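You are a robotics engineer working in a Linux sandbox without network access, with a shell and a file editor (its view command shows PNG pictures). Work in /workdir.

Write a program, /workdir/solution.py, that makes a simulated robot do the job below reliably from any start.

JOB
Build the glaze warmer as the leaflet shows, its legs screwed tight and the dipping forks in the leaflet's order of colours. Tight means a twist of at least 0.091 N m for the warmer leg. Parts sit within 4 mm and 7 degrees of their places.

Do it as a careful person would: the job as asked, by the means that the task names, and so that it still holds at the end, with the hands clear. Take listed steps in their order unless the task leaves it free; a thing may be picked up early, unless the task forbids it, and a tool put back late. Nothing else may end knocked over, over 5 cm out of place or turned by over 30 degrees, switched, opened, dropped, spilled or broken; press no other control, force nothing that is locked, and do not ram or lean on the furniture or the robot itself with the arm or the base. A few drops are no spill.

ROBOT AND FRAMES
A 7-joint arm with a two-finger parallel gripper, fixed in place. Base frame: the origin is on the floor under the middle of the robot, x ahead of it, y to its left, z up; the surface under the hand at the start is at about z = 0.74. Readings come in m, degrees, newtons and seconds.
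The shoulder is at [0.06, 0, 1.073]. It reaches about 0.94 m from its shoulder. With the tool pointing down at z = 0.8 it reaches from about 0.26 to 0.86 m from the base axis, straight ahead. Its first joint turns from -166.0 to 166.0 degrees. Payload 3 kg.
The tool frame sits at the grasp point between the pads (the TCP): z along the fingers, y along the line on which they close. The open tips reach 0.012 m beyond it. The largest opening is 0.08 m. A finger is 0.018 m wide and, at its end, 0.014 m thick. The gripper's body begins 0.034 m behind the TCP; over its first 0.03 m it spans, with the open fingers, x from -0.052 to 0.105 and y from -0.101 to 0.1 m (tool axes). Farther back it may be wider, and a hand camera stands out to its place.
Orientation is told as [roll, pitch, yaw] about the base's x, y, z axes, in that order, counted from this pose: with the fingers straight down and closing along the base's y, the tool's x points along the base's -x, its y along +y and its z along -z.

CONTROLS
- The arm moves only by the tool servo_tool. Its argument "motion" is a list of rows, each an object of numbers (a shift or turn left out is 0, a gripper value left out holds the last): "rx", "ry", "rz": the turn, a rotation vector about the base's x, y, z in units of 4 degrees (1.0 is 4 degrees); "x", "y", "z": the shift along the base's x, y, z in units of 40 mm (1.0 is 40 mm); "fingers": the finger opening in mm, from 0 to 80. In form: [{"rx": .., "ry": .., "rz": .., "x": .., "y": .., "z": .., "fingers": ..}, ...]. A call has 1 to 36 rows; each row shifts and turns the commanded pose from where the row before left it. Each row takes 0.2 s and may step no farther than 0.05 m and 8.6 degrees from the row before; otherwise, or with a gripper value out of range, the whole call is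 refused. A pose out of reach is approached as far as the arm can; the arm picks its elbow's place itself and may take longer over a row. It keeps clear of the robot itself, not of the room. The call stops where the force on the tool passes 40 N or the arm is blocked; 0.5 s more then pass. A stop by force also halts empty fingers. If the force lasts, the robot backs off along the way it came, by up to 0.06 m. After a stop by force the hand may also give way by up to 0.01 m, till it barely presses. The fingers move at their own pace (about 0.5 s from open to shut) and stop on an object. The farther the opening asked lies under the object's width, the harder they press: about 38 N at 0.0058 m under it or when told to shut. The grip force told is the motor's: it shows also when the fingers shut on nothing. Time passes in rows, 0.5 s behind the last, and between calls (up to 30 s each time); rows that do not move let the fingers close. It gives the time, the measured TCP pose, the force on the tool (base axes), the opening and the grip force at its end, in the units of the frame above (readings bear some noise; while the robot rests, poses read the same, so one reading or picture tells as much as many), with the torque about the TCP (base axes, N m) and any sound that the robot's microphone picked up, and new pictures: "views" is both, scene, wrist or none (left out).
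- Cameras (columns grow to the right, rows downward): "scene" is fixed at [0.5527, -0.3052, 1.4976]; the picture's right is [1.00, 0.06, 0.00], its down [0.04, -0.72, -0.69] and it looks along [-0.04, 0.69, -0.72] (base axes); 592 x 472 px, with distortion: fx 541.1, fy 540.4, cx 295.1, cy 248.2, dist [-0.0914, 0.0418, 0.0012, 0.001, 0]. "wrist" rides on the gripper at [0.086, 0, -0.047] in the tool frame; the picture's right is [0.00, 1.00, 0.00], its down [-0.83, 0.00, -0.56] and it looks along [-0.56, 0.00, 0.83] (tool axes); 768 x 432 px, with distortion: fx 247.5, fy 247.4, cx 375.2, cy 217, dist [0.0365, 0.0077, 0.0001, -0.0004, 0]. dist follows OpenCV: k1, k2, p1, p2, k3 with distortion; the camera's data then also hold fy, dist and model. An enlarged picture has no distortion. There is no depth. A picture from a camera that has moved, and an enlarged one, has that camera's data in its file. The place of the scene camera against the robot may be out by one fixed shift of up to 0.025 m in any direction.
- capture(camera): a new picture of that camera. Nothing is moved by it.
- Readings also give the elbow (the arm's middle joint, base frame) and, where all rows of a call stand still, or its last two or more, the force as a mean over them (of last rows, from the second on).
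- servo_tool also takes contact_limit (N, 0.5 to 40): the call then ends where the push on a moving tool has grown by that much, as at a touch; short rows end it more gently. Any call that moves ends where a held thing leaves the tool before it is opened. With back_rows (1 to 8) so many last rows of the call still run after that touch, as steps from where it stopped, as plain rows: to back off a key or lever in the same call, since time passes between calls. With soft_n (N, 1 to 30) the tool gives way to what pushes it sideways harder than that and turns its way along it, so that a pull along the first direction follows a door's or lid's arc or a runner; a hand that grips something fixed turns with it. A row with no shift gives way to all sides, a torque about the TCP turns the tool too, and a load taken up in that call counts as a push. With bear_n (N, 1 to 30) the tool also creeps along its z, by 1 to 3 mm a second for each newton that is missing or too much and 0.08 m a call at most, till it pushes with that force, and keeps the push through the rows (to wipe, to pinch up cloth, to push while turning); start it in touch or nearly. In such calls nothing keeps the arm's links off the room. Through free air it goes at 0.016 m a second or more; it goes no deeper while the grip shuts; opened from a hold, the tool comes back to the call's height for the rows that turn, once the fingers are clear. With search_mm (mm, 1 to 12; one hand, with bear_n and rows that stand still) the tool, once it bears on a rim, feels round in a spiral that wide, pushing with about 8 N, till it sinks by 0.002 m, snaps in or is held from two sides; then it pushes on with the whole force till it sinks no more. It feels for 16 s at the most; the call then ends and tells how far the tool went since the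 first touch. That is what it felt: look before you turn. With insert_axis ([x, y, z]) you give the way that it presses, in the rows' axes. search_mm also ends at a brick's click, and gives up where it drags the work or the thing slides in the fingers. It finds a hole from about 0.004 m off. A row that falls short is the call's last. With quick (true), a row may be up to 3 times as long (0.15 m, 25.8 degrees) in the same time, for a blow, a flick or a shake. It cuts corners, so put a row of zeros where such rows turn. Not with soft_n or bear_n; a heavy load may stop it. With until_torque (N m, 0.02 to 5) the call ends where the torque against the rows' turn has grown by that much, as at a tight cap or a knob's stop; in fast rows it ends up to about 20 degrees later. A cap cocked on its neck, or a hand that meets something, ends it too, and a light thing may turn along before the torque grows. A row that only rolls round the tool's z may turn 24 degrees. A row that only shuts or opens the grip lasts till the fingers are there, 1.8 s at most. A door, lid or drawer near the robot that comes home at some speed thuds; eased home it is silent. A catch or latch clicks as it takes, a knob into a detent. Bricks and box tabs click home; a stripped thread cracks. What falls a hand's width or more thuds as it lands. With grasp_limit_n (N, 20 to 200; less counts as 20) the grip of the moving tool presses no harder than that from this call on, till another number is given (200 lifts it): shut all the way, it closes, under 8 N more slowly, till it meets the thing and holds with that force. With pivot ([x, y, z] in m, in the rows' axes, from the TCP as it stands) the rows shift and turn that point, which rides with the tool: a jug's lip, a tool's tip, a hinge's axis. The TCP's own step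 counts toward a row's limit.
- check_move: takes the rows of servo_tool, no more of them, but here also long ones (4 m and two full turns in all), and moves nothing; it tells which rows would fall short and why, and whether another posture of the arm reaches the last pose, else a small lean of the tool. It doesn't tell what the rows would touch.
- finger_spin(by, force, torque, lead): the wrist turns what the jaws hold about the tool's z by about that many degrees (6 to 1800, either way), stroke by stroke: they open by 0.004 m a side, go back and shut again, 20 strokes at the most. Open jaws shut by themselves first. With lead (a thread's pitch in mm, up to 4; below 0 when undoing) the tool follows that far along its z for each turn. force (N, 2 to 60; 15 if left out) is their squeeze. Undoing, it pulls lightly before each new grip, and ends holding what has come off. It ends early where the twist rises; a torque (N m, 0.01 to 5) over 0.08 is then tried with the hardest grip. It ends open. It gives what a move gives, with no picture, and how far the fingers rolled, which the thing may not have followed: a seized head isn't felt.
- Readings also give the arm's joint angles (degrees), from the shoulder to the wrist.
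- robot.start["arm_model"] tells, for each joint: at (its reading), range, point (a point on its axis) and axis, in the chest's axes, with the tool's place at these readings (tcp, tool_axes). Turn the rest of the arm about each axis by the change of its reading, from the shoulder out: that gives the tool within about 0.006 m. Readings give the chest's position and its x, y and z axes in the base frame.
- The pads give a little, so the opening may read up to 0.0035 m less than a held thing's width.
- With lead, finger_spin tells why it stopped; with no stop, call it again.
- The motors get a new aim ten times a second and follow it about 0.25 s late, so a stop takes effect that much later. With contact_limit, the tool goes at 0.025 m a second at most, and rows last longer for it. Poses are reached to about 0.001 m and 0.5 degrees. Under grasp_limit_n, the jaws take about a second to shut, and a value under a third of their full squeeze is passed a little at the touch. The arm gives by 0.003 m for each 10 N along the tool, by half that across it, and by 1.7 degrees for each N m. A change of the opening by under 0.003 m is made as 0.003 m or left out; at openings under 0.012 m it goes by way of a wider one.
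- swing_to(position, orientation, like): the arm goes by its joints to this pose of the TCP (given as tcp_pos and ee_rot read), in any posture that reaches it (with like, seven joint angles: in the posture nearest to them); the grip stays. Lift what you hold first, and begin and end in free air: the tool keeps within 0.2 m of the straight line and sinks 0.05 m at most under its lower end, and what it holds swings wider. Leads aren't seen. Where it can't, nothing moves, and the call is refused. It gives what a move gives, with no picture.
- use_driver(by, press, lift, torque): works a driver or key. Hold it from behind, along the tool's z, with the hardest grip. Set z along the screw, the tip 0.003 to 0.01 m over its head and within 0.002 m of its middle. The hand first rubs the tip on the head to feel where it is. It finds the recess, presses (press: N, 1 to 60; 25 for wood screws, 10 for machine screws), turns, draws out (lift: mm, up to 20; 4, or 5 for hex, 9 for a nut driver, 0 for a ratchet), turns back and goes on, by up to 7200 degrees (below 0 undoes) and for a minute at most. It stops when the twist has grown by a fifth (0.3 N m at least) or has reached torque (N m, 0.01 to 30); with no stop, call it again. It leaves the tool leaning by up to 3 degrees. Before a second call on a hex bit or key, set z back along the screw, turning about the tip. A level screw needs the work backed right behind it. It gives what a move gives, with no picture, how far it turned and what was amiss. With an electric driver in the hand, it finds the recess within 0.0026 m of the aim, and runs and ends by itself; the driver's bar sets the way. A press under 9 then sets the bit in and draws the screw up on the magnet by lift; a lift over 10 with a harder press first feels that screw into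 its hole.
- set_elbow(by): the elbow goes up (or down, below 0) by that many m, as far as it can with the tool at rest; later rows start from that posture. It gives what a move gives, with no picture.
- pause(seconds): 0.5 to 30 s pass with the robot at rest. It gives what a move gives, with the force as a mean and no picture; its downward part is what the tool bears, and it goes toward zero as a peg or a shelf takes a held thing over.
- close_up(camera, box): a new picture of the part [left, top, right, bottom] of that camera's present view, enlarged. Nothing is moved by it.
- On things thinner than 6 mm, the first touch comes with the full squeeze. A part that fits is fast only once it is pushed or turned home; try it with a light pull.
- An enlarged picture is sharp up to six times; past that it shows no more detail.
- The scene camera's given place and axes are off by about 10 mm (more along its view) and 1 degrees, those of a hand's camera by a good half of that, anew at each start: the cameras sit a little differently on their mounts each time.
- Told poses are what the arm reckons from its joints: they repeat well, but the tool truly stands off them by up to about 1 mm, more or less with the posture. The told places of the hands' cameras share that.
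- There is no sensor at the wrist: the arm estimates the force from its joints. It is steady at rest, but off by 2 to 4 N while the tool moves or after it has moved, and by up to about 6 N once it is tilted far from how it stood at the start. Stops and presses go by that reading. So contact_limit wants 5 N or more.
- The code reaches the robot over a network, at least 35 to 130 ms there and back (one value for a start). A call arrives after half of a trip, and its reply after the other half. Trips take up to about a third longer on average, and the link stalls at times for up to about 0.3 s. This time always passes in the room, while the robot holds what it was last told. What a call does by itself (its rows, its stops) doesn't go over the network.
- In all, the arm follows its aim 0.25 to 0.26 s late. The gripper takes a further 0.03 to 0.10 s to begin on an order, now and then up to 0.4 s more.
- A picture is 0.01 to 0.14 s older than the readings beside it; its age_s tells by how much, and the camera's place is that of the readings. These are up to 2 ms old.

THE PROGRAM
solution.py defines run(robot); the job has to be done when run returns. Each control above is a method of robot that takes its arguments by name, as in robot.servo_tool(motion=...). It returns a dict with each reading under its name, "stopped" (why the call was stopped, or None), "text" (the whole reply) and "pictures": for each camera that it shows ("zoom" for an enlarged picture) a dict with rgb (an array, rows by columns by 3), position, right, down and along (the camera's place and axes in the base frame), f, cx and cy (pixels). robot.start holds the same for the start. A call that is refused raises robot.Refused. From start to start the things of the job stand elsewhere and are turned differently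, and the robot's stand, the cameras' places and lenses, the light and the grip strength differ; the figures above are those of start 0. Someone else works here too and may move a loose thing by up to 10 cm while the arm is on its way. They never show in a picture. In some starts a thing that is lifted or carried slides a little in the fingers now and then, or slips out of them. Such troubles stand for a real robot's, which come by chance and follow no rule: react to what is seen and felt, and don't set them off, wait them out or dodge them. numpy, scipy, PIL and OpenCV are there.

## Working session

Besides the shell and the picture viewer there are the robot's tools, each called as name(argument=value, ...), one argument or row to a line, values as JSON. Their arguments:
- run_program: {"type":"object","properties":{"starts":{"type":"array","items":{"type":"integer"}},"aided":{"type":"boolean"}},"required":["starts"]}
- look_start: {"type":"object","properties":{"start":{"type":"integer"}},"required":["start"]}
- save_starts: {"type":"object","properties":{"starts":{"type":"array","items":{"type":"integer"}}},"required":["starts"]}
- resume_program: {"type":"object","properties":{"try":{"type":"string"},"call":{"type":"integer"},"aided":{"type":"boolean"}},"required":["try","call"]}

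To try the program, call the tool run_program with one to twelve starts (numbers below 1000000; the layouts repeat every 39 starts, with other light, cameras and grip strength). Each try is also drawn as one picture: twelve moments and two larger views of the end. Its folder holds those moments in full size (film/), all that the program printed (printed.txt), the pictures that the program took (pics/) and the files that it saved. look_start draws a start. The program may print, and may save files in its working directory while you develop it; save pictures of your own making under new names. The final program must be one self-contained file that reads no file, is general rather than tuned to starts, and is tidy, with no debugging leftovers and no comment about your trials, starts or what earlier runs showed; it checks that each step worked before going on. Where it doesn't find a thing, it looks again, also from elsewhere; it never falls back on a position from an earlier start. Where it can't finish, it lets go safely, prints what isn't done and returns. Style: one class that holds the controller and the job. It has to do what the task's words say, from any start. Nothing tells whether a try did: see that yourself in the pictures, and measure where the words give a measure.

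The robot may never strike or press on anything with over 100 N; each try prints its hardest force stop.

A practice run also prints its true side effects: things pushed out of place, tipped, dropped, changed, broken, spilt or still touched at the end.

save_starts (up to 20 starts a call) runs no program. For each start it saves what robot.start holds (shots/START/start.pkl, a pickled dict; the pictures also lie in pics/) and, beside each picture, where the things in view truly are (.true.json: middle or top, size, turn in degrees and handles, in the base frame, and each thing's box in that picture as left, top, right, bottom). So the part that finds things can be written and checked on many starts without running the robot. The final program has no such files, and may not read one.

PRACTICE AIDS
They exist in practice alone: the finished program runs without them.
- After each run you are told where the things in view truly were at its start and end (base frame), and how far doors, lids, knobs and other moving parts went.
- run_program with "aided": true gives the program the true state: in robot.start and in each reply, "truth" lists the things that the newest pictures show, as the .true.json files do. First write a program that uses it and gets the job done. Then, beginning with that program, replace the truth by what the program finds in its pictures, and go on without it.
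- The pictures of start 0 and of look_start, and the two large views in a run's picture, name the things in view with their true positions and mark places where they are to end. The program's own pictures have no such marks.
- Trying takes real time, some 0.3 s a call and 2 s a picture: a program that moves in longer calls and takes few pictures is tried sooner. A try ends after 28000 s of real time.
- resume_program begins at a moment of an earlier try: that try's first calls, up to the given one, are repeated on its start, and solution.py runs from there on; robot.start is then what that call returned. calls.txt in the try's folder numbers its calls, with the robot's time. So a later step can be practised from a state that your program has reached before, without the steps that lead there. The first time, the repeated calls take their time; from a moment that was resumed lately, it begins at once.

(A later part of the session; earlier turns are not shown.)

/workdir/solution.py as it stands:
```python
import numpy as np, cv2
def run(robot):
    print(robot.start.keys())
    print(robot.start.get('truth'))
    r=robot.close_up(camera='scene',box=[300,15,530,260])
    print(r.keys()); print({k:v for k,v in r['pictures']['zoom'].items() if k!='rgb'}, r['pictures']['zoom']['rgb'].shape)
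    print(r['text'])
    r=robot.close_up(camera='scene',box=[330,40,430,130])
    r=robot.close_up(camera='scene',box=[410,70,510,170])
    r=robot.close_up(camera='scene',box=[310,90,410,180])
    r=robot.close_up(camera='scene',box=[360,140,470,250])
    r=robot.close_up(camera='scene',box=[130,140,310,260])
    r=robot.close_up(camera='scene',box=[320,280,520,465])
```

View /workdir/dev/t.png

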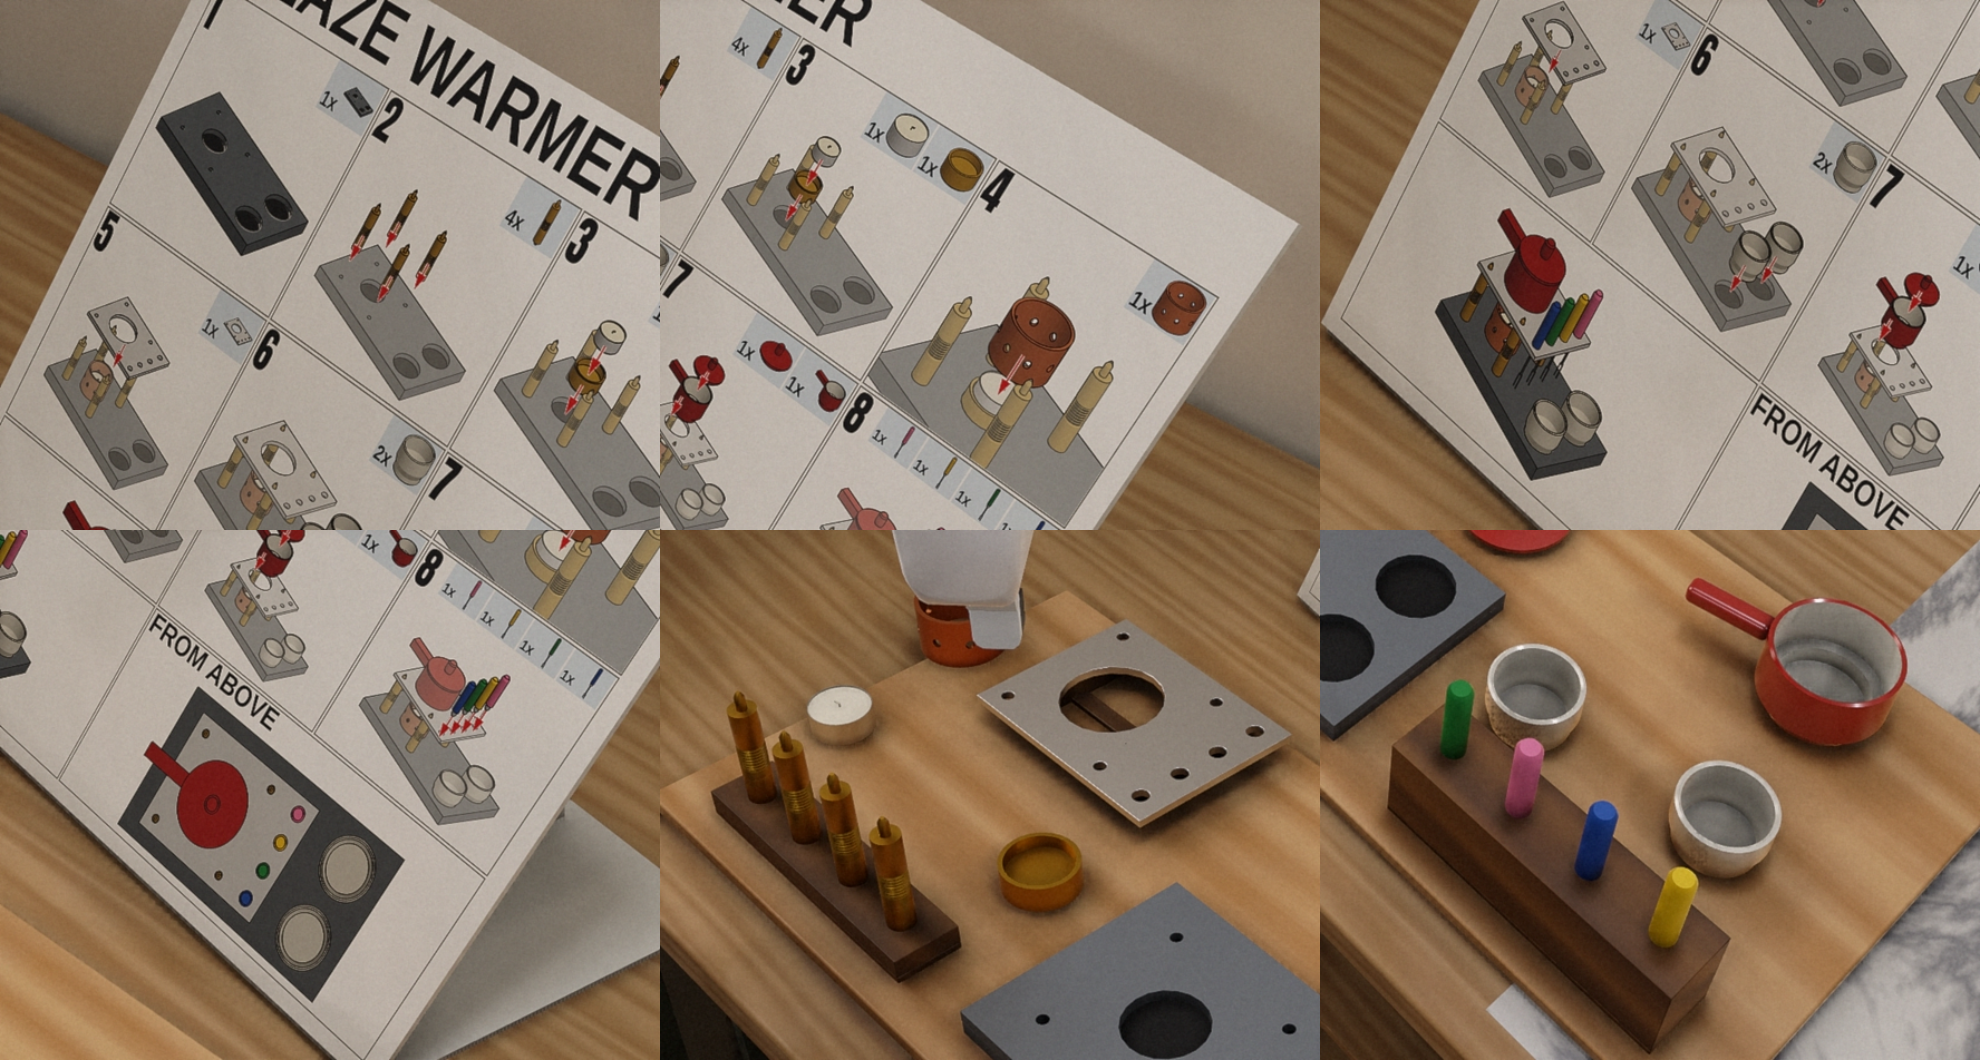

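View /workdir/dev/m_scene_12.png

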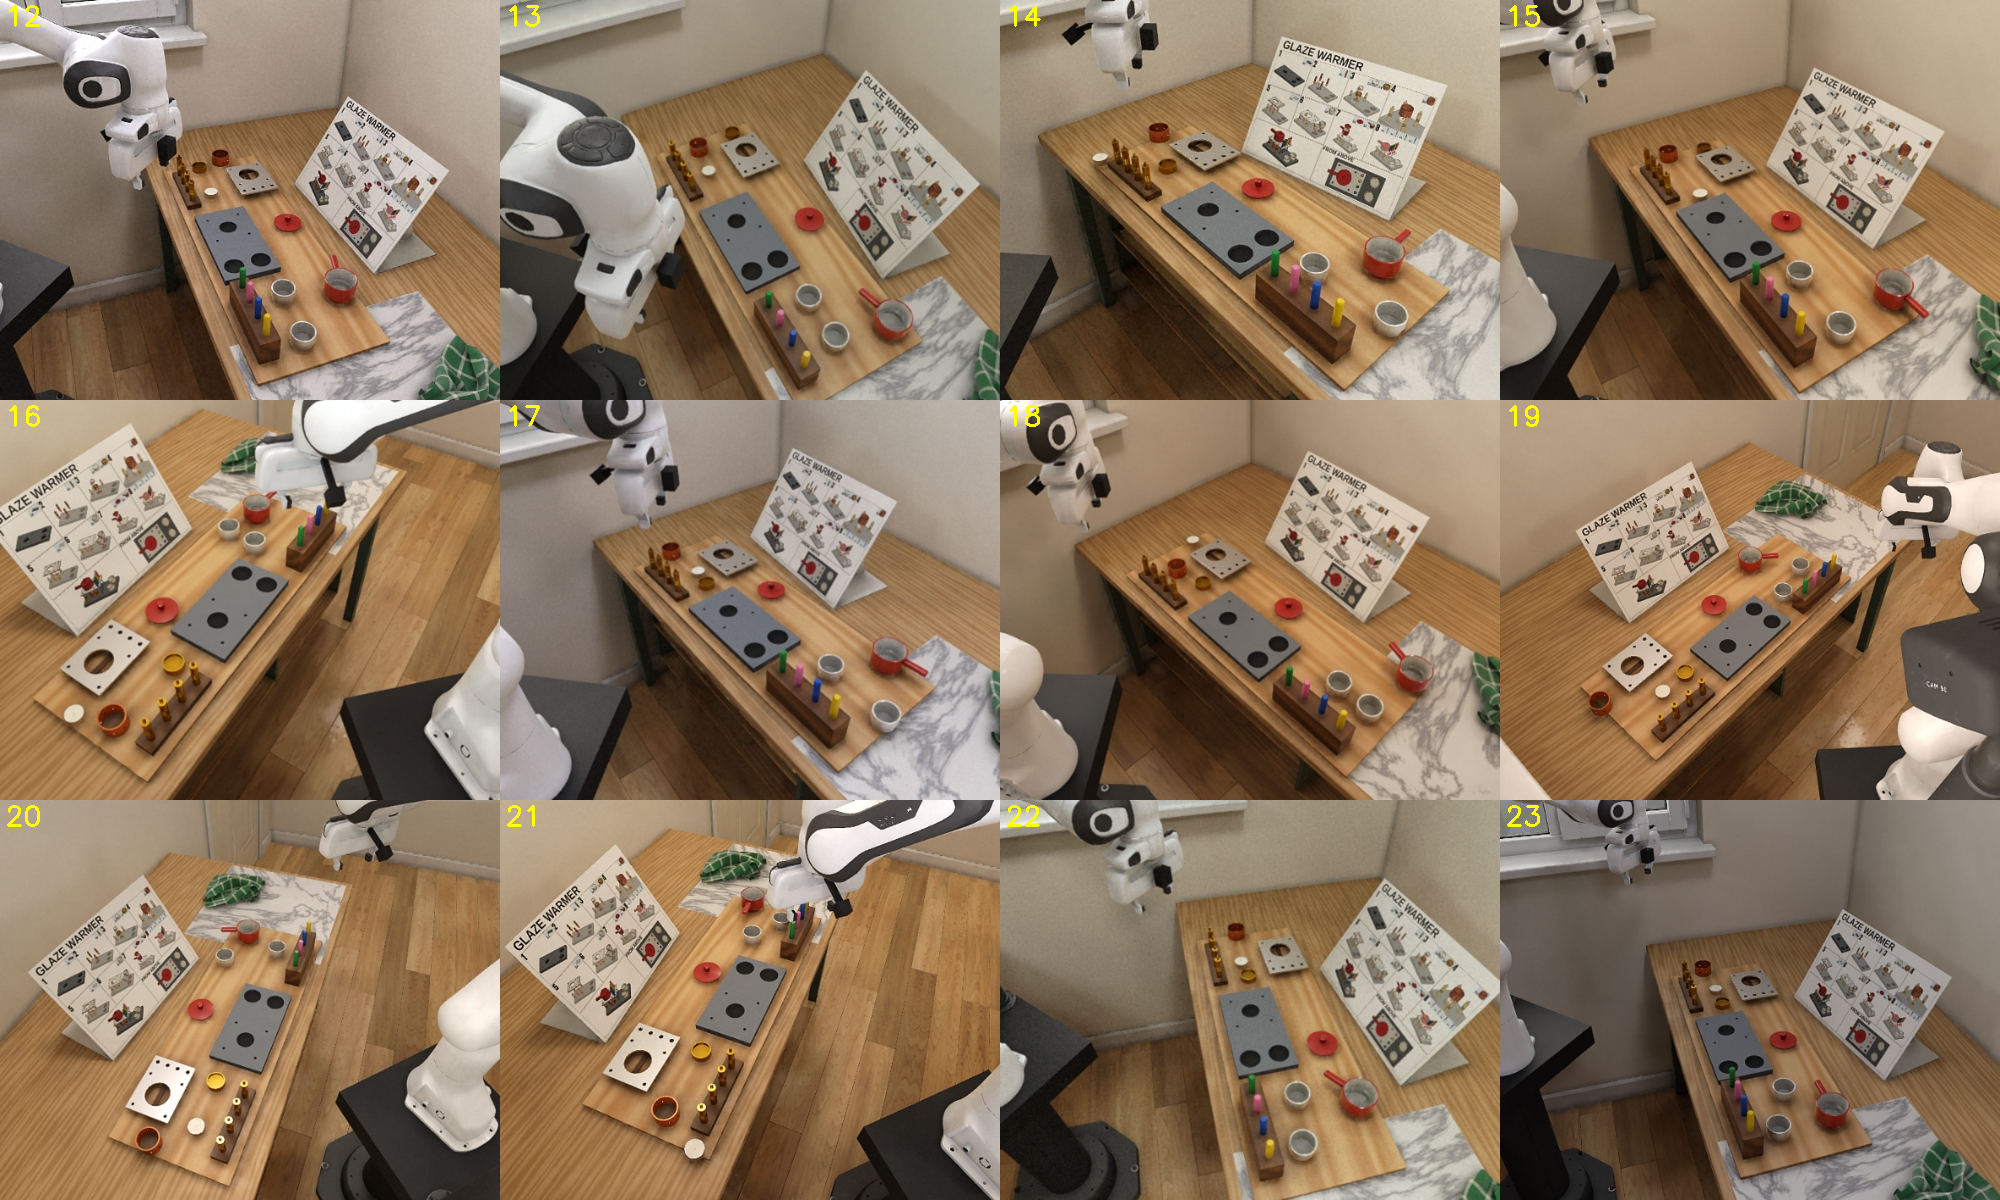

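View /workdir/dev/m_scene_24.png

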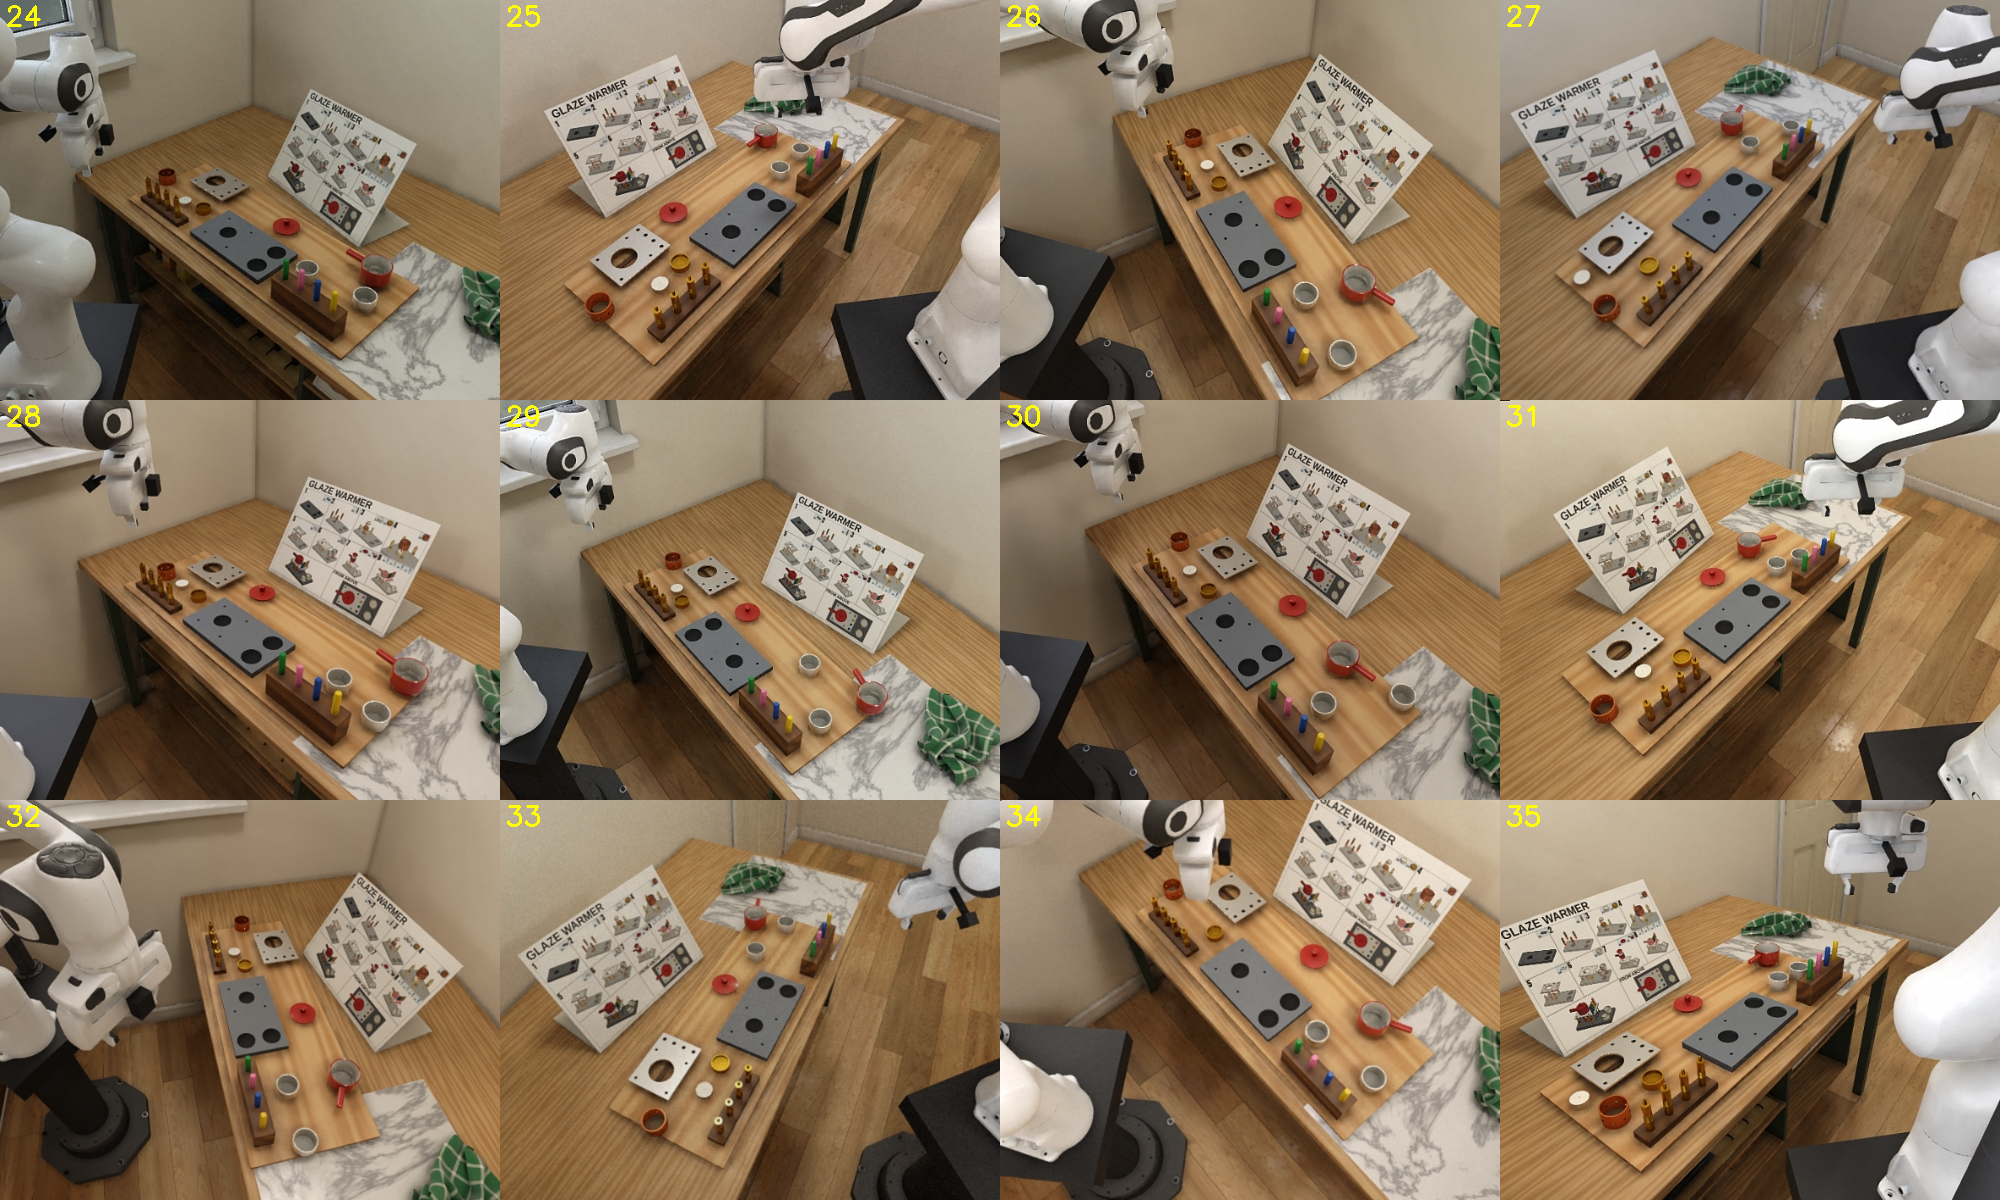

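```bash
cd /workdir; python3 - <<'E'
import pickle,json,numpy as np
# layout in the frame of the fork rack
for i in range(39):
    T={}
    for c in ('scene','wrist'):
        for t in json.load(open(f'/workdir/shots/{i}/pics/000_{c}.true.json'))['things']:
            T[(t['name'],tuple(t['centre']))]=t
    T=list(T.values())
    F=[t for t in T if 'fork' in t['name']]
    o=np.mean([t['centre'][:2] for t in F],0); a=np.radians(F[0]['yaw'])
    R=np.array([[np.cos(a),np.sin(a)],[-np.sin(a),np.cos(a)]])
    s=f"{i:2d} a={F[0]['yaw']:.0f} o={np.round(o,2)} "
    for t in sorted(T,key=lambda t:(t['name'][-4:],(R@(t['centre'][:2]-o))[0])):
        p=R@(t['centre'][:2]-o)*1000
        n=t['name']
        if 'fork' in n: s+=n[0]; continue
        s+=f" {n.split()[-1][:4]}({p[0]:.0f},{p[1]:.0f}"+(f",{(t['yaw']-F[0]['yaw']+180)%360-180:.0f}" if n in('warmer base','top plate','glaze pot') else '')+')'
    print(s, 'maxr',max(round(float(np.hypot(t['centre'][0]-.06,t['centre'][1])),2) for t in T),'minr',min(round(float(np.hypot(t['centre'][0]-.06,t['centre'][1])),2) for t in T))
E
```

```text
 0 a=-45 o=[0.65 0.08]  cup(-77,79) cup(40,95) leg(-607,-0) leg(-563,0) leg(-517,0) lid(-186,187) pot(0,204,10) base(-270,56,0)gpby teal(-647,76) plat(-523,196,0) hold(-460,80) scre(-668,178) maxr 0.77 minr 0.5
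 1 a=-45 o=[0.65 0.16]  cup(-46,79) cup(86,188) leg(-607,-0) leg(-562,0) leg(-517,0) lid(-274,222) pot(-83,221,-8) base(-285,45,177)gpby teal(-570,81) plat(-523,195,0) hold(-652,151) scre(-657,68) maxr 0.82 minr 0.57
 2 a=-48 o=[0.67 0.11]  cup(-78,69) cup(95,122) leg(-608,-4) leg(-562,-3) leg(-518,-3) lid(-316,196) pot(-9,202,103) base(-271,53,0)gpby teal(-539,77) plat(-524,192,0) hold(-481,70) scre(-657,132) maxr 0.8 minr 0.56
 3 a=-45 o=[0.69 0.12]  cup(-81,86) cup(40,95) leg(-608,0) leg(-563,0) leg(-518,0) lid(-265,221) pot(15,200,0) base(-270,55,0)gpby teal(-588,74) plat(-523,195,0) hold(-518,89) scre(-666,181) maxr 0.82 minr 0.55
 4 a=-45 o=[0.51 0.16]  cup(-60,66) cup(96,88) leg(-607,0) leg(-563,-0) leg(-517,-0) lid(-295,223) pot(62,212,110) base(-270,55,0)gpby teal(-567,65) plat(-523,195,0) hold(-460,71) scre(-647,197) maxr 0.76 minr 0.45
 5 a=-43 o=[0.66 0.23]  cup(3,122) cup(69,221) leg(-607,4) leg(-563,3) leg(-518,3) lid(-269,174) pot(-58,230,175) base(-260,-1,5)gpby teal(-537,83) plat(-522,198,0) hold(-460,83) scre(-650,93) maxr 0.87 minr 0.57
 6 a=-45 o=[0.62 0.12]  cup(-31,195) cup(108,78) leg(-607,1) leg(-563,0) leg(-518,0) lid(-334,193) pot(104,216,72) base(-270,55,0)gpby teal(-557,58) plat(-523,195,0) hold(-460,80) scre(-659,180) maxr 0.81 minr 0.52
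 7 a=-90 o=[ 0.57 -0.25]  cup(-59,95) cup(40,95) leg(-607,0) leg(-562,0) leg(-518,0) lid(-351,191) pot(1,218,-27) base(-270,55,0)gpby teal(-538,80) plat(-522,195,0) hold(-470,90) scre(-635,80) maxr 0.77 minr 0.54
 8 a=-43 o=[0.62 0.13]  cup(-60,95) cup(110,97) leg(-608,1) leg(-563,0) leg(-518,0) lid(-231,196) pot(37,216,-177) base(-270,55,0)gpby teal(-662,171) plat(-523,195,0) hold(-527,92) scre(-653,90) maxr 0.78 minr 0.52
 9 a=-47 o=[0.64 0.22]  cup(-48,96) cup(39,95) leg(-607,-3) leg(-562,-3) leg(-517,-3) lid(-294,210) pot(33,221,83) base(-252,9,-178)gpby teal(-639,162) plat(-524,192,0) hold(-646,82) scre(-561,72) maxr 0.84 minr 0.58
10 a=-45 o=[0.64 0.09]  cup(49,166) cup(85,82) leg(-607,4) leg(-563,3) leg(-517,3) lid(-231,193) pot(-66,202,-31) base(-270,57,0)gpby teal(-522,71) plat(-522,198,0) hold(-460,83) scre(-650,172) maxr 0.76 minr 0.51
11 a=-46 o=[0.71 0.15]  cup(-60,95) cup(18,87) leg(-608,2) leg(-562,2) leg(-518,2) lid(-234,200) pot(39,250,-156) base(-270,56,0)gpby teal(-583,77) plat(-523,197,0) hold(-460,82) scre(-667,82) maxr 0.9 minr 0.6
12 a=-45 o=[0.65 0.23]  cup(-60,95) cup(67,84) leg(-608,0) leg(-562,0) leg(-517,0) lid(-301,215) pot(-51,227,-17) base(-270,55,0)gpby teal(-497,62) plat(-523,195,0) hold(-640,68) scre(-663,144) maxr 0.83 minr 0.61
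13 a=-44 o=[0.65 0.16]  cup(-59,96) cup(41,95) leg(-607,5) leg(-562,5) leg(-517,4) lid(-247,223) pot(47,211,13) base(-269,57,0)gpby teal(-521,71) plat(-521,199,0) hold(-635,203) scre(-619,85) maxr 0.82 minr 0.57
14 a=-45 o=[0.65 0.08]  cup(-60,94) cup(102,105) leg(-607,-0) leg(-563,0) leg(-517,0) lid(-321,195) pot(10,230,-86) base(-270,56,0)gpby teal(-664,-21) plat(-523,196,0) hold(-527,87) scre(-668,154) maxr 0.8 minr 0.5
15 a=-46 o=[0.54 0.12]  cup(-70,109) cup(77,94) leg(-607,-5) leg(-562,-5) leg(-517,-4) lid(-236,196) pot(92,237,178) base(-271,52,0)gpby teal(-435,66) plat(-525,191,0) hold(-634,181) scre(-652,73) maxr 0.74 minr 0.46
16 a=-45 o=[0.58 0.16]  cup(-78,118) cup(-68,202) leg(-608,-0) leg(-563,-0) leg(-517,-0) lid(-363,181) pot(56,179,177) base(-270,55,0)gpby teal(-652,154) plat(-523,195,0) hold(-461,67) scre(-620,80) maxr 0.74 minr 0.51
17 a=-44 o=[0.54 0.2 ]  cup(-36,110) cup(114,103) leg(-608,-1) leg(-563,-0) leg(-517,-1) lid(-333,200) pot(49,229,-173) base(-270,55,0)gpby teal(-520,91) plat(-524,194,0) hold(-460,79) scre(-655,82) maxr 0.75 minr 0.49
18 a=-46 o=[0.6 0.1]  cup(-8,100) cup(75,99) leg(-607,3) leg(-563,3) leg(-517,3) lid(-250,200) pot(70,246,-20) base(-269,56,0)gpby teal(-651,197) plat(-522,198,0) hold(-475,97) scre(-571,78) maxr 0.8 minr 0.51
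19 a=-45 o=[0.65 0.16]  cup(-78,66) cup(40,95) leg(-607,-0) leg(-562,0) leg(-517,0) lid(-242,190) pot(-30,206,139) base(-269,55,0)gpby teal(-538,81) plat(-523,195,0) hold(-460,80) scre(-668,168) maxr 0.78 minr 0.57
20 a=-46 o=[0.57 0.09]  cup(-67,221) cup(21,82) leg(-608,1) leg(-563,1) leg(-518,-0) lid(-267,211) pot(52,216,-70) base(-270,55,0)gpby teal(-580,77) plat(-523,195,0) hold(-460,80) scre(-648,159) maxr 0.73 minr 0.49
21 a=-45 o=[0.72 0.08]  cup(-52,121) cup(41,63) leg(-607,-0) leg(-562,1) leg(-518,-0) lid(-226,180) pot(73,177,5) base(-270,55,0)gpby teal(-666,-8) plat(-523,195,0) hold(-460,80) scre(-620,80) maxr 0.85 minr 0.54
22 a=-45 o=[0.65 0.23]  cup(-60,95) cup(46,73) leg(-608,0) leg(-562,0) leg(-517,0) lid(-190,200) pot(-42,202,36) base(-270,55,0)gpby teal(-523,73) plat(-523,195,0) hold(-460,80) scre(-665,87) maxr 0.82 minr 0.61
23 a=-45 o=[0.72 0.08]  cup(-60,123) cup(46,71) leg(-607,-0) leg(-562,1) leg(-518,-0) lid(-250,193) pot(15,200,0) base(-270,55,0)gpby teal(-538,80) plat(-523,195,0) hold(-460,80) scre(-662,68) maxr 0.84 minr 0.54
24 a=-45 o=[0.54 0.19]  cup(-77,87) cup(73,111) leg(-607,-0) leg(-563,0) leg(-517,0) lid(-245,193) pot(14,200,0) base(-270,55,0)gpby teal(-525,65) plat(-523,196,0) hold(-460,80) scre(-664,101) maxr 0.74 minr 0.5
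25 a=-45 o=[0.57 0.15]  cup(-59,95) cup(55,99) leg(-607,4) leg(-562,4) leg(-517,3) lid(-358,225) pot(24,225,-2) base(-270,57,0)gpby teal(-537,84) plat(-521,198,0) hold(-467,92) scre(-657,138) maxr 0.74 minr 0.5
26 a=-46 o=[0.62 0.12]  cup(-60,95) cup(85,87) leg(-607,-4) leg(-562,-3) leg(-517,-3) lid(-302,200) pot(-5,218,-156) base(-270,53,0)gpby teal(-538,77) plat(-524,192,0) hold(-461,77) scre(-664,87) maxr 0.76 minr 0.52
27 a=-45 o=[0.69 0.19]  cup(-37,135) cup(107,78) leg(-607,-1) leg(-563,0) leg(-518,0) lid(-245,203) pot(29,243,-165) base(-270,55,0)gpby teal(-640,186) plat(-523,195,0) hold(-524,84) scre(-658,81) maxr 0.89 minr 0.61
28 a=-44 o=[0.61 0.2 ]  cup(5,101) cup(111,81) leg(-608,5) leg(-563,4) leg(-517,4) lid(-353,226) pot(78,218,-7) base(-270,57,0)gpby teal(-537,84) plat(-522,199,0) hold(-459,83) scre(-619,84) maxr 0.82 minr 0.56
29 a=-44 o=[0.68 0.05]  cup(-65,191) cup(77,93) leg(-607,3) leg(-562,2) leg(-518,2) lid(-328,192) pot(86,240,-18) base(-254,47,-180)gpby teal(-538,82) plat(-523,197,0) hold(-482,64) scre(-654,142) maxr 0.87 minr 0.48
30 a=-45 o=[0.68 0.04]  cup(-5,89) cup(84,241) leg(-607,5) leg(-563,5) leg(-517,5) lid(-270,233) pot(-39,205,-172) base(-270,57,0)gpby teal(-538,84) plat(-521,200,0) hold(-442,85) scre(-660,125) maxr 0.87 minr 0.49
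31 a=-45 o=[0.65 0.23]  cup(-60,95) cup(15,67) leg(-608,0) leg(-562,0) leg(-517,0) lid(-202,214) pot(-23,199,151) base(-270,55,0)gpby teal(-542,107) plat(-523,195,0) hold(-456,69) scre(-660,94) maxr 0.82 minr 0.61
32 a=-46 o=[0.7  0.14]  cup(-26,85) cup(109,84) leg(-607,-0) leg(-563,-0) leg(-518,-0) lid(-241,196) pot(4,210,151) base(-270,55,0)gpby teal(-528,60) plat(-523,195,0) hold(-460,80) scre(-663,115) maxr 0.84 minr 0.59
33 a=-46 o=[0.64 0.22]  cup(-82,168) cup(74,134) leg(-608,5) leg(-562,5) leg(-517,4) lid(-226,196) pot(74,239,-162) base(-269,58,0)gpby teal(-537,84) plat(-521,200,0) hold(-459,84) scre(-653,143) maxr 0.87 minr 0.6
34 a=-46 o=[0.61 0.12]  cup(-79,78) cup(78,96) leg(-608,-4) leg(-562,-4) leg(-517,-4) lid(-241,229) pot(4,211,-152) base(-270,54,0)gpby teal(-648,170) plat(-524,192,0) hold(-460,77) scre(-657,79) maxr 0.75 minr 0.52
35 a=-45 o=[0.65 0.01]  cup(-60,95) cup(21,82) leg(-608,0) leg(-563,0) leg(-517,0) lid(-270,229) pot(14,200,0) base(-270,56,0)gpby teal(-638,164) plat(-523,196,0) hold(-517,92) scre(-620,80) maxr 0.76 minr 0.44
36 a=-47 o=[0.71 0.15]  cup(-53,72) cup(89,97) leg(-608,4) leg(-562,4) leg(-517,3) lid(-216,228) pot(32,205,157) base(-269,56,0)gpby teal(-562,98) plat(-521,198,0) hold(-493,71) scre(-652,83) maxr 0.87 minr 0.61
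37 a=-46 o=[0.71 0.07]  cup(-84,72) cup(14,79) leg(-607,2) leg(-563,2) leg(-517,1) lid(-345,214) pot(68,242,-23) base(-269,56,0)gpby teal(-649,60) plat(-522,196,0) hold(-533,77) scre(-667,134) maxr 0.89 minr 0.53
38 a=-45 o=[0.76 0.12]  cup(-59,95) cup(88,84) leg(-607,4) leg(-562,4) leg(-517,4) lid(-280,204) pot(-17,211,172) base(-269,57,0)gpby teal(-549,74) plat(-521,199,0) hold(-459,83) scre(-651,110) maxr 0.88 minr 0.59
```

```bash
cd /workdir; cat > dev/lib0.py <<'E'
import numpy as np, cv2, time
from scipy.spatial.transform import Rotation as Rot
R0=np.diag([-1.,1,-1])
def tool_R(yaw,pitch=0,roll=0):
    return Rot.from_euler('xyz',[roll,pitch,yaw],degrees=True).as_matrix()@R0
class Arm:
    def __init__(s,robot):
        s.robot=robot; s.take(robot.start)
    def take(s,r):
        s.r=r
        if 'tcp_pos' in r:
            s.p=np.array(r['tcp_pos']); s.e=np.array(r['ee_rot']); s.R=tool_R(s.e[2],s.e[1],s.e[0])
        return r
    def move(s,p,yaw,pitch=0,roll=0,fingers=None,step=0.04,**kw):
        p=np.array(p,float); e1=np.array([roll,pitch,yaw],float); e0=s.e.copy()
        az=np.degrees(np.arctan2(s.p[1],s.p[0]-.06)); e0[2]=az-s.r['joint angles'][6]+((e0[2]-(az-s.r['joint angles'][6])+180)%360-180)
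        n=int(max(1,np.ceil(np.linalg.norm(p-s.p)/step),np.ceil(np.abs(e1-e0).sum()/8)))
        rows=[];Rp=s.R
        for i in range(1,n+1):
            e=e0+(e1-e0)*i/n; R=tool_R(e[2],e[1],e[0]); rv=Rot.from_matrix(R@Rp.T).as_rotvec(degrees=True)/4; Rp=R
            d=(p-s.p)/n/0.04
            row=dict(x=d[0],y=d[1],z=d[2],rx=rv[0],ry=rv[1],rz=rv[2])
            if fingers is not None: row['fingers']=fingers
            rows.append({k:float(v) for k,v in row.items()})
        for i in range(0,n,36):
            r=s.take(s.robot.servo_tool(motion=rows[i:i+36],**kw))
        print('move',np.round(p,4),e1,'->',np.round((s.p-p)*1000,1),s.e,r['stopped'],r['joint angles'],r['force'])
        return r
    def look(s,target,dist,yaw,pitch=0):
        R=tool_R(yaw,pitch); cam=np.array(target)-dist*(R@[-.56,0,.828])
        return s.move(cam-R@[.086,0,-.047],yaw,pitch)
    def zoom(s,k):
        w,h=768/k,432/k
        return s.robot.close_up(camera='wrist',box=[int(375-w/2),int(217-h/2),int(375+w/2),int(217+h/2)])
E
cat dev/lib0.py > solution.py; cat >> solution.py <<'E'
def run(robot):
    a=Arm(robot)
    t0=time.time()
    r=a.move([.40,.25,1.0],45); print(r['text']); print(r.keys())
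    base=[.499,.315,.766]
    a.look(base,.28,45,34); r=robot.capture(camera='wrist'); print(r['text'],r.keys()); r=a.zoom(2.5); print(r['text'],r['pictures']['zoom']['rgb'].shape)
    a.look(base,.28,45,0); a.zoom(2.5)
    a.look(base,.28,-45,10); a.zoom(1.8)
    a.look(base,.28,135,10); a.zoom(1.8)
    a.look([.419,.593,.769],.22,45,34); a.zoom(2.5)
    a.look([.419,.593,.769],.25,45,0); a.zoom(3)
    a.look([.419,.593,.769],.25,135,0); a.zoom(3)
    a.look([.27,.467,.80],.25,45,-20); a.zoom(3)
    a.look([.29,.62,.76],.25,45,0); a.zoom(3)
    a.look([.75,.2,.77],.3,45,0); a.zoom(3)
    a.look([.65,.349,.76],.25,45,0); a.zoom(5)
    a.look([.65,.085,.82],.25,45,-15); a.zoom(3)
    a.move([.40,.25,1.0],45)
    r=robot.servo_tool(motion=[dict(x=0)],views='both')
    print(time.time()-t0)
E
```

```text
(no output)
```

run_program(
  starts=[0],
)

```text
start 0: the program ran to its end; ended at 40 s after 28 calls; force stops 0; side effects: none; picture: runs/005_start0/film.png
truly, at the start (base frame, m): warmer base middle [0.499, 0.315, 0.758], turned -45.0 degrees; candle holder middle [0.382, 0.467, 0.759], turned -45.0 degrees; tealight middle [0.247, 0.596, 0.758], turned 162.0 degrees; wind screen middle [0.304, 0.683, 0.766], turned 21.0 degrees; top plate middle [0.419, 0.593, 0.766], turned -45.0 degrees; glaze pot middle [0.795, 0.229, 0.775], turned -35.0 degrees; glaze pot lid middle [0.651, 0.349, 0.765], turned 73.0 degrees; dip cup middle [0.652, 0.195, 0.767], turned -74.0 degrees; dip cup middle [0.746, 0.124, 0.767], turned -45.0 degrees; blue dipping fork middle [0.666, 0.069, 0.811], turned -45.0 degrees; green dipping fork middle [0.603, 0.133, 0.811], turned -45.0 degrees; yellow dipping fork middle [0.698, 0.037, 0.811], turned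 -45.0 degrees; pink dipping fork middle [0.635, 0.101, 0.811], turned -45.0 degrees; warmer leg middle [0.221, 0.514, 0.798], turned -45.0 degrees; warmer leg middle [0.253, 0.483, 0.798], turned -45.0 degrees; warmer leg middle [0.285, 0.451, 0.798], turned -45.0 degrees
truly, at the end (base frame, m): warmer base middle [0.499, 0.315, 0.758], turned -45.0 degrees; candle holder middle [0.382, 0.467, 0.759], turned -45.0 degrees; tealight middle [0.247, 0.596, 0.758], turned 162.0 degrees; wind screen middle [0.304, 0.683, 0.766], turned 21.0 degrees; top plate middle [0.419, 0.593, 0.766], turned -45.0 degrees; glaze pot middle [0.795, 0.229, 0.775], turned -35.0 degrees; glaze pot lid middle [0.651, 0.349, 0.765], turned 73.0 degrees; dip cup middle [0.652, 0.195, 0.767], turned -74.0 degrees; dip cup middle [0.746, 0.124, 0.767], turned -45.0 degrees; blue dipping fork middle [0.666, 0.069, 0.811], turned -45.0 degrees; green dipping fork middle [0.603, 0.133, 0.811], turned -45.0 degrees; yellow dipping fork middle [0.698, 0.037, 0.811], turned -45.0 degrees; pink dipping fork middle [0.635, 0.101, 0.811], turned -45.0 degrees; warmer leg middle [0.221, 0.514, 0.798], turned -45.0 degrees; warmer leg middle [0.253, 0.483, 0.798], turned -45.0 degrees; warmer leg middle [0.285, 0.451, 0.798], turned -45.0 degrees
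, -6.7]
elbow: [0.061, -0.0149, 1.3991]
joints allow a turn about the tool's z of: [130.0, -240.0]
chest position: [-0.0, 0.0, 1.0729]
chest axes: [[1.0, 0.0, 0.0], [0.0, 1.0, 0.0], [0.0, 0.0, 1.0]]
dict_keys(['stopped', 'text', 'clock', 'tcp_pos', 'ee_rot', 'force', 'torque', 'gripper_width', 'finger_force', 'joint angles', 'elbow', "joints allow a turn about the tool's z of", 'chest position', 'chest axes', 'pictures'])
move [0.5306 0.3466 0.9588] [ 0. 34. 45.] -> [ 0.1 -1.2  0.1] [ 0.3 34.  44.8] None [42.6, 34.8, -6.5, 83.2, -0.8, 95.9, -8.4] [-0.9, -0.3, 0.7]
taken dict_keys(['stopped', 'text', 'taken', 'pictures'])
2.53 times; it has an f, cx and cy of its own (435, 768, 3)
move [0.4489 0.2649 0.9508] [ 0.  0. 45.] -> [-0.6  0.9  0.6] [-0.4 -0.1 45.2] None [41.7, -2.9, -7.3, 141.6, -1.1, 41.0, -9.9] [0.8, 1.7, -1.5]
move [0.4724 0.3416 0.9603] [  0.  10. -45.] -> [ 0.9 -0.8 -0.1] [  0.   10.2 -45.3] None [42.4, 7.0, -5.4, 127.1, 14.5, 48.1, 72.5] [-0.9, 1.1, -0.8]
move [0.5256 0.2884 0.9603] [  0.  10. 135.] -> [ 0.4 -0.7 -0.1] [1.000e-01 1.010e+01 1.352e+02] None [33.3, 7.5, 0.5, 127.3, -14.4, 44.2, -91.2] [0.0, 1.1, 1.2]
move [0.4506 0.6246 0.9019] [ 0. 34. 45.] -> [ 14.3 -62.6  10.2] [ 0.  29.3 62. ] None [55.6, 68.1, -0.7, 30.9, -2.9, 110.1, -7.2] [0.7, -0.3, -2.3]
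move [0.3808 0.5548 0.929 ] [ 0.  0. 45.] -> [-0.1 -0.8  1. ] [-0.1 -0.1 44.8] None [60.3, 24.8, -0.4, 105.9, 0.1, 49.2, 15.1] [0.8, 0.6, 0.1]
move [0.4572 0.5548 0.929 ] [  0.   0. 135.] -> [ 0.7  0.8 -0.7] [1.000e-01 0.000e+00 1.354e+02] None [44.0, 32.7, 12.2, 94.2, -8.1, 54.1, -76.2] [-0.2, 0.1, 0.5]
move [0.1954 0.3924 0.9319] [  0. -20.  45.] -> [ 1.1 -0.4  0.4] [  0.3 -19.9  44.4] None [42.8, -14.6, 30.2, 163.7, -9.8, 11.4, 38.1] [0.0, 0.6, -0.3]
move [0.2518 0.5818 0.92  ] [ 0.  0. 45.] -> [-0.  -0.3 -0.8] [-0.2  0.  45.3] None [44.7, 24.4, 28.8, 112.5, -16.0, 47.0, 37.0] [-0.1, 1.4, -1.5]
move [0.692  0.142  0.9714] [ 0.  0. 45.] -> [ 0.4 -0.2  1.3] [ 0.4  0.  45.1] None [2.6, 23.2, 11.1, 102.1, -4.9, 55.4, -29.4] [0.1, 2.2, 0.0]
move [0.6118 0.3108 0.92  ] [ 0.  0. 45.] -> [-0.8  0.4  0.9] [-0.5  0.3 44.7] None [16.1, 25.3, 14.6, 107.7, -9.0, 48.2, -9.3] [1.3, -1.0, -0.3]
move [0.5838 0.0188 0.9606] [  0. -15.  45.] -> [-0.2 -0.5 -0.7] [  0.1 -15.5  45.3] None [-9.3, 1.3, 10.0, 138.2, 21.0, 31.1, -61.8] [0.0, 1.5, -2.2]
move [0.4  0.25 1.  ] [ 0.  0. 45.] -> [-0.3  1.5  0.5] [-0.3  0.3 44.6] None [5.9, -18.4, 30.6, 147.0, 11.7, 49.9, -17.0] [0.8, 0.6, -0.8]
16.30620765686035
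```

```bash
cd /workdir; ls runs/005_start0/pics | tr '\n' ' '; cat > dev/sheet.py <<'E'
import cv2,glob,sys,numpy as np
def sheet(fs,out,n=3,w=660):
    ims=[]
    for f in fs:
        im=cv2.imread(f) if isinstance(f,str) else f
        h=int(w*9/16); s=min(w/im.shape[1],h/im.shape[0]); im=cv2.resize(im,None,fx=s,fy=s,interpolation=cv2.INTER_AREA if s<1 else cv2.INTER_CUBIC)
        c=np.zeros((h,w,3),np.uint8); c[:min(h,im.shape[0]),:min(w,im.shape[1])]=im[:h,:w]
        if isinstance(f,str): cv2.putText(c,f.split('/')[-1][:-4],(3,14),0,.5,(0,255,255),1)
        ims.append(c)
    while len(ims)%n: ims.append(ims[0]*0)
    cv2.imwrite(out,np.vstack([np.hstack(ims[j:j+n]) for j in range(0,len(ims),n)]))
if __name__=='__main__':
    sheet(sys.argv[3:],'/workdir/dev/t.png',int(sys.argv[1]),int(sys.argv[2]))
E
python3 dev/sheet.py 3 660 runs/005_start0/pics/*zoom.png
```

```text
000_scene.json 000_scene.png 000_wrist.json 000_wrist.png 003_wrist.json 003_wrist.png 004_zoom.json 004_zoom.png 007_zoom.json 007_zoom.png 009_zoom.json 009_zoom.png 012_zoom.json 012_zoom.png 014_zoom.json 014_zoom.png 017_zoom.json 017_zoom.png 019_zoom.json 019_zoom.png 022_zoom.json 022_zoom.png 024_zoom.json 024_zoom.png 027_zoom.json 027_zoom.png 029_zoom.json 029_zoom.png 031_zoom.json 031_zoom.png 034_scene.json 034_scene.png 034_wrist.json 034_wrist.png 
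```

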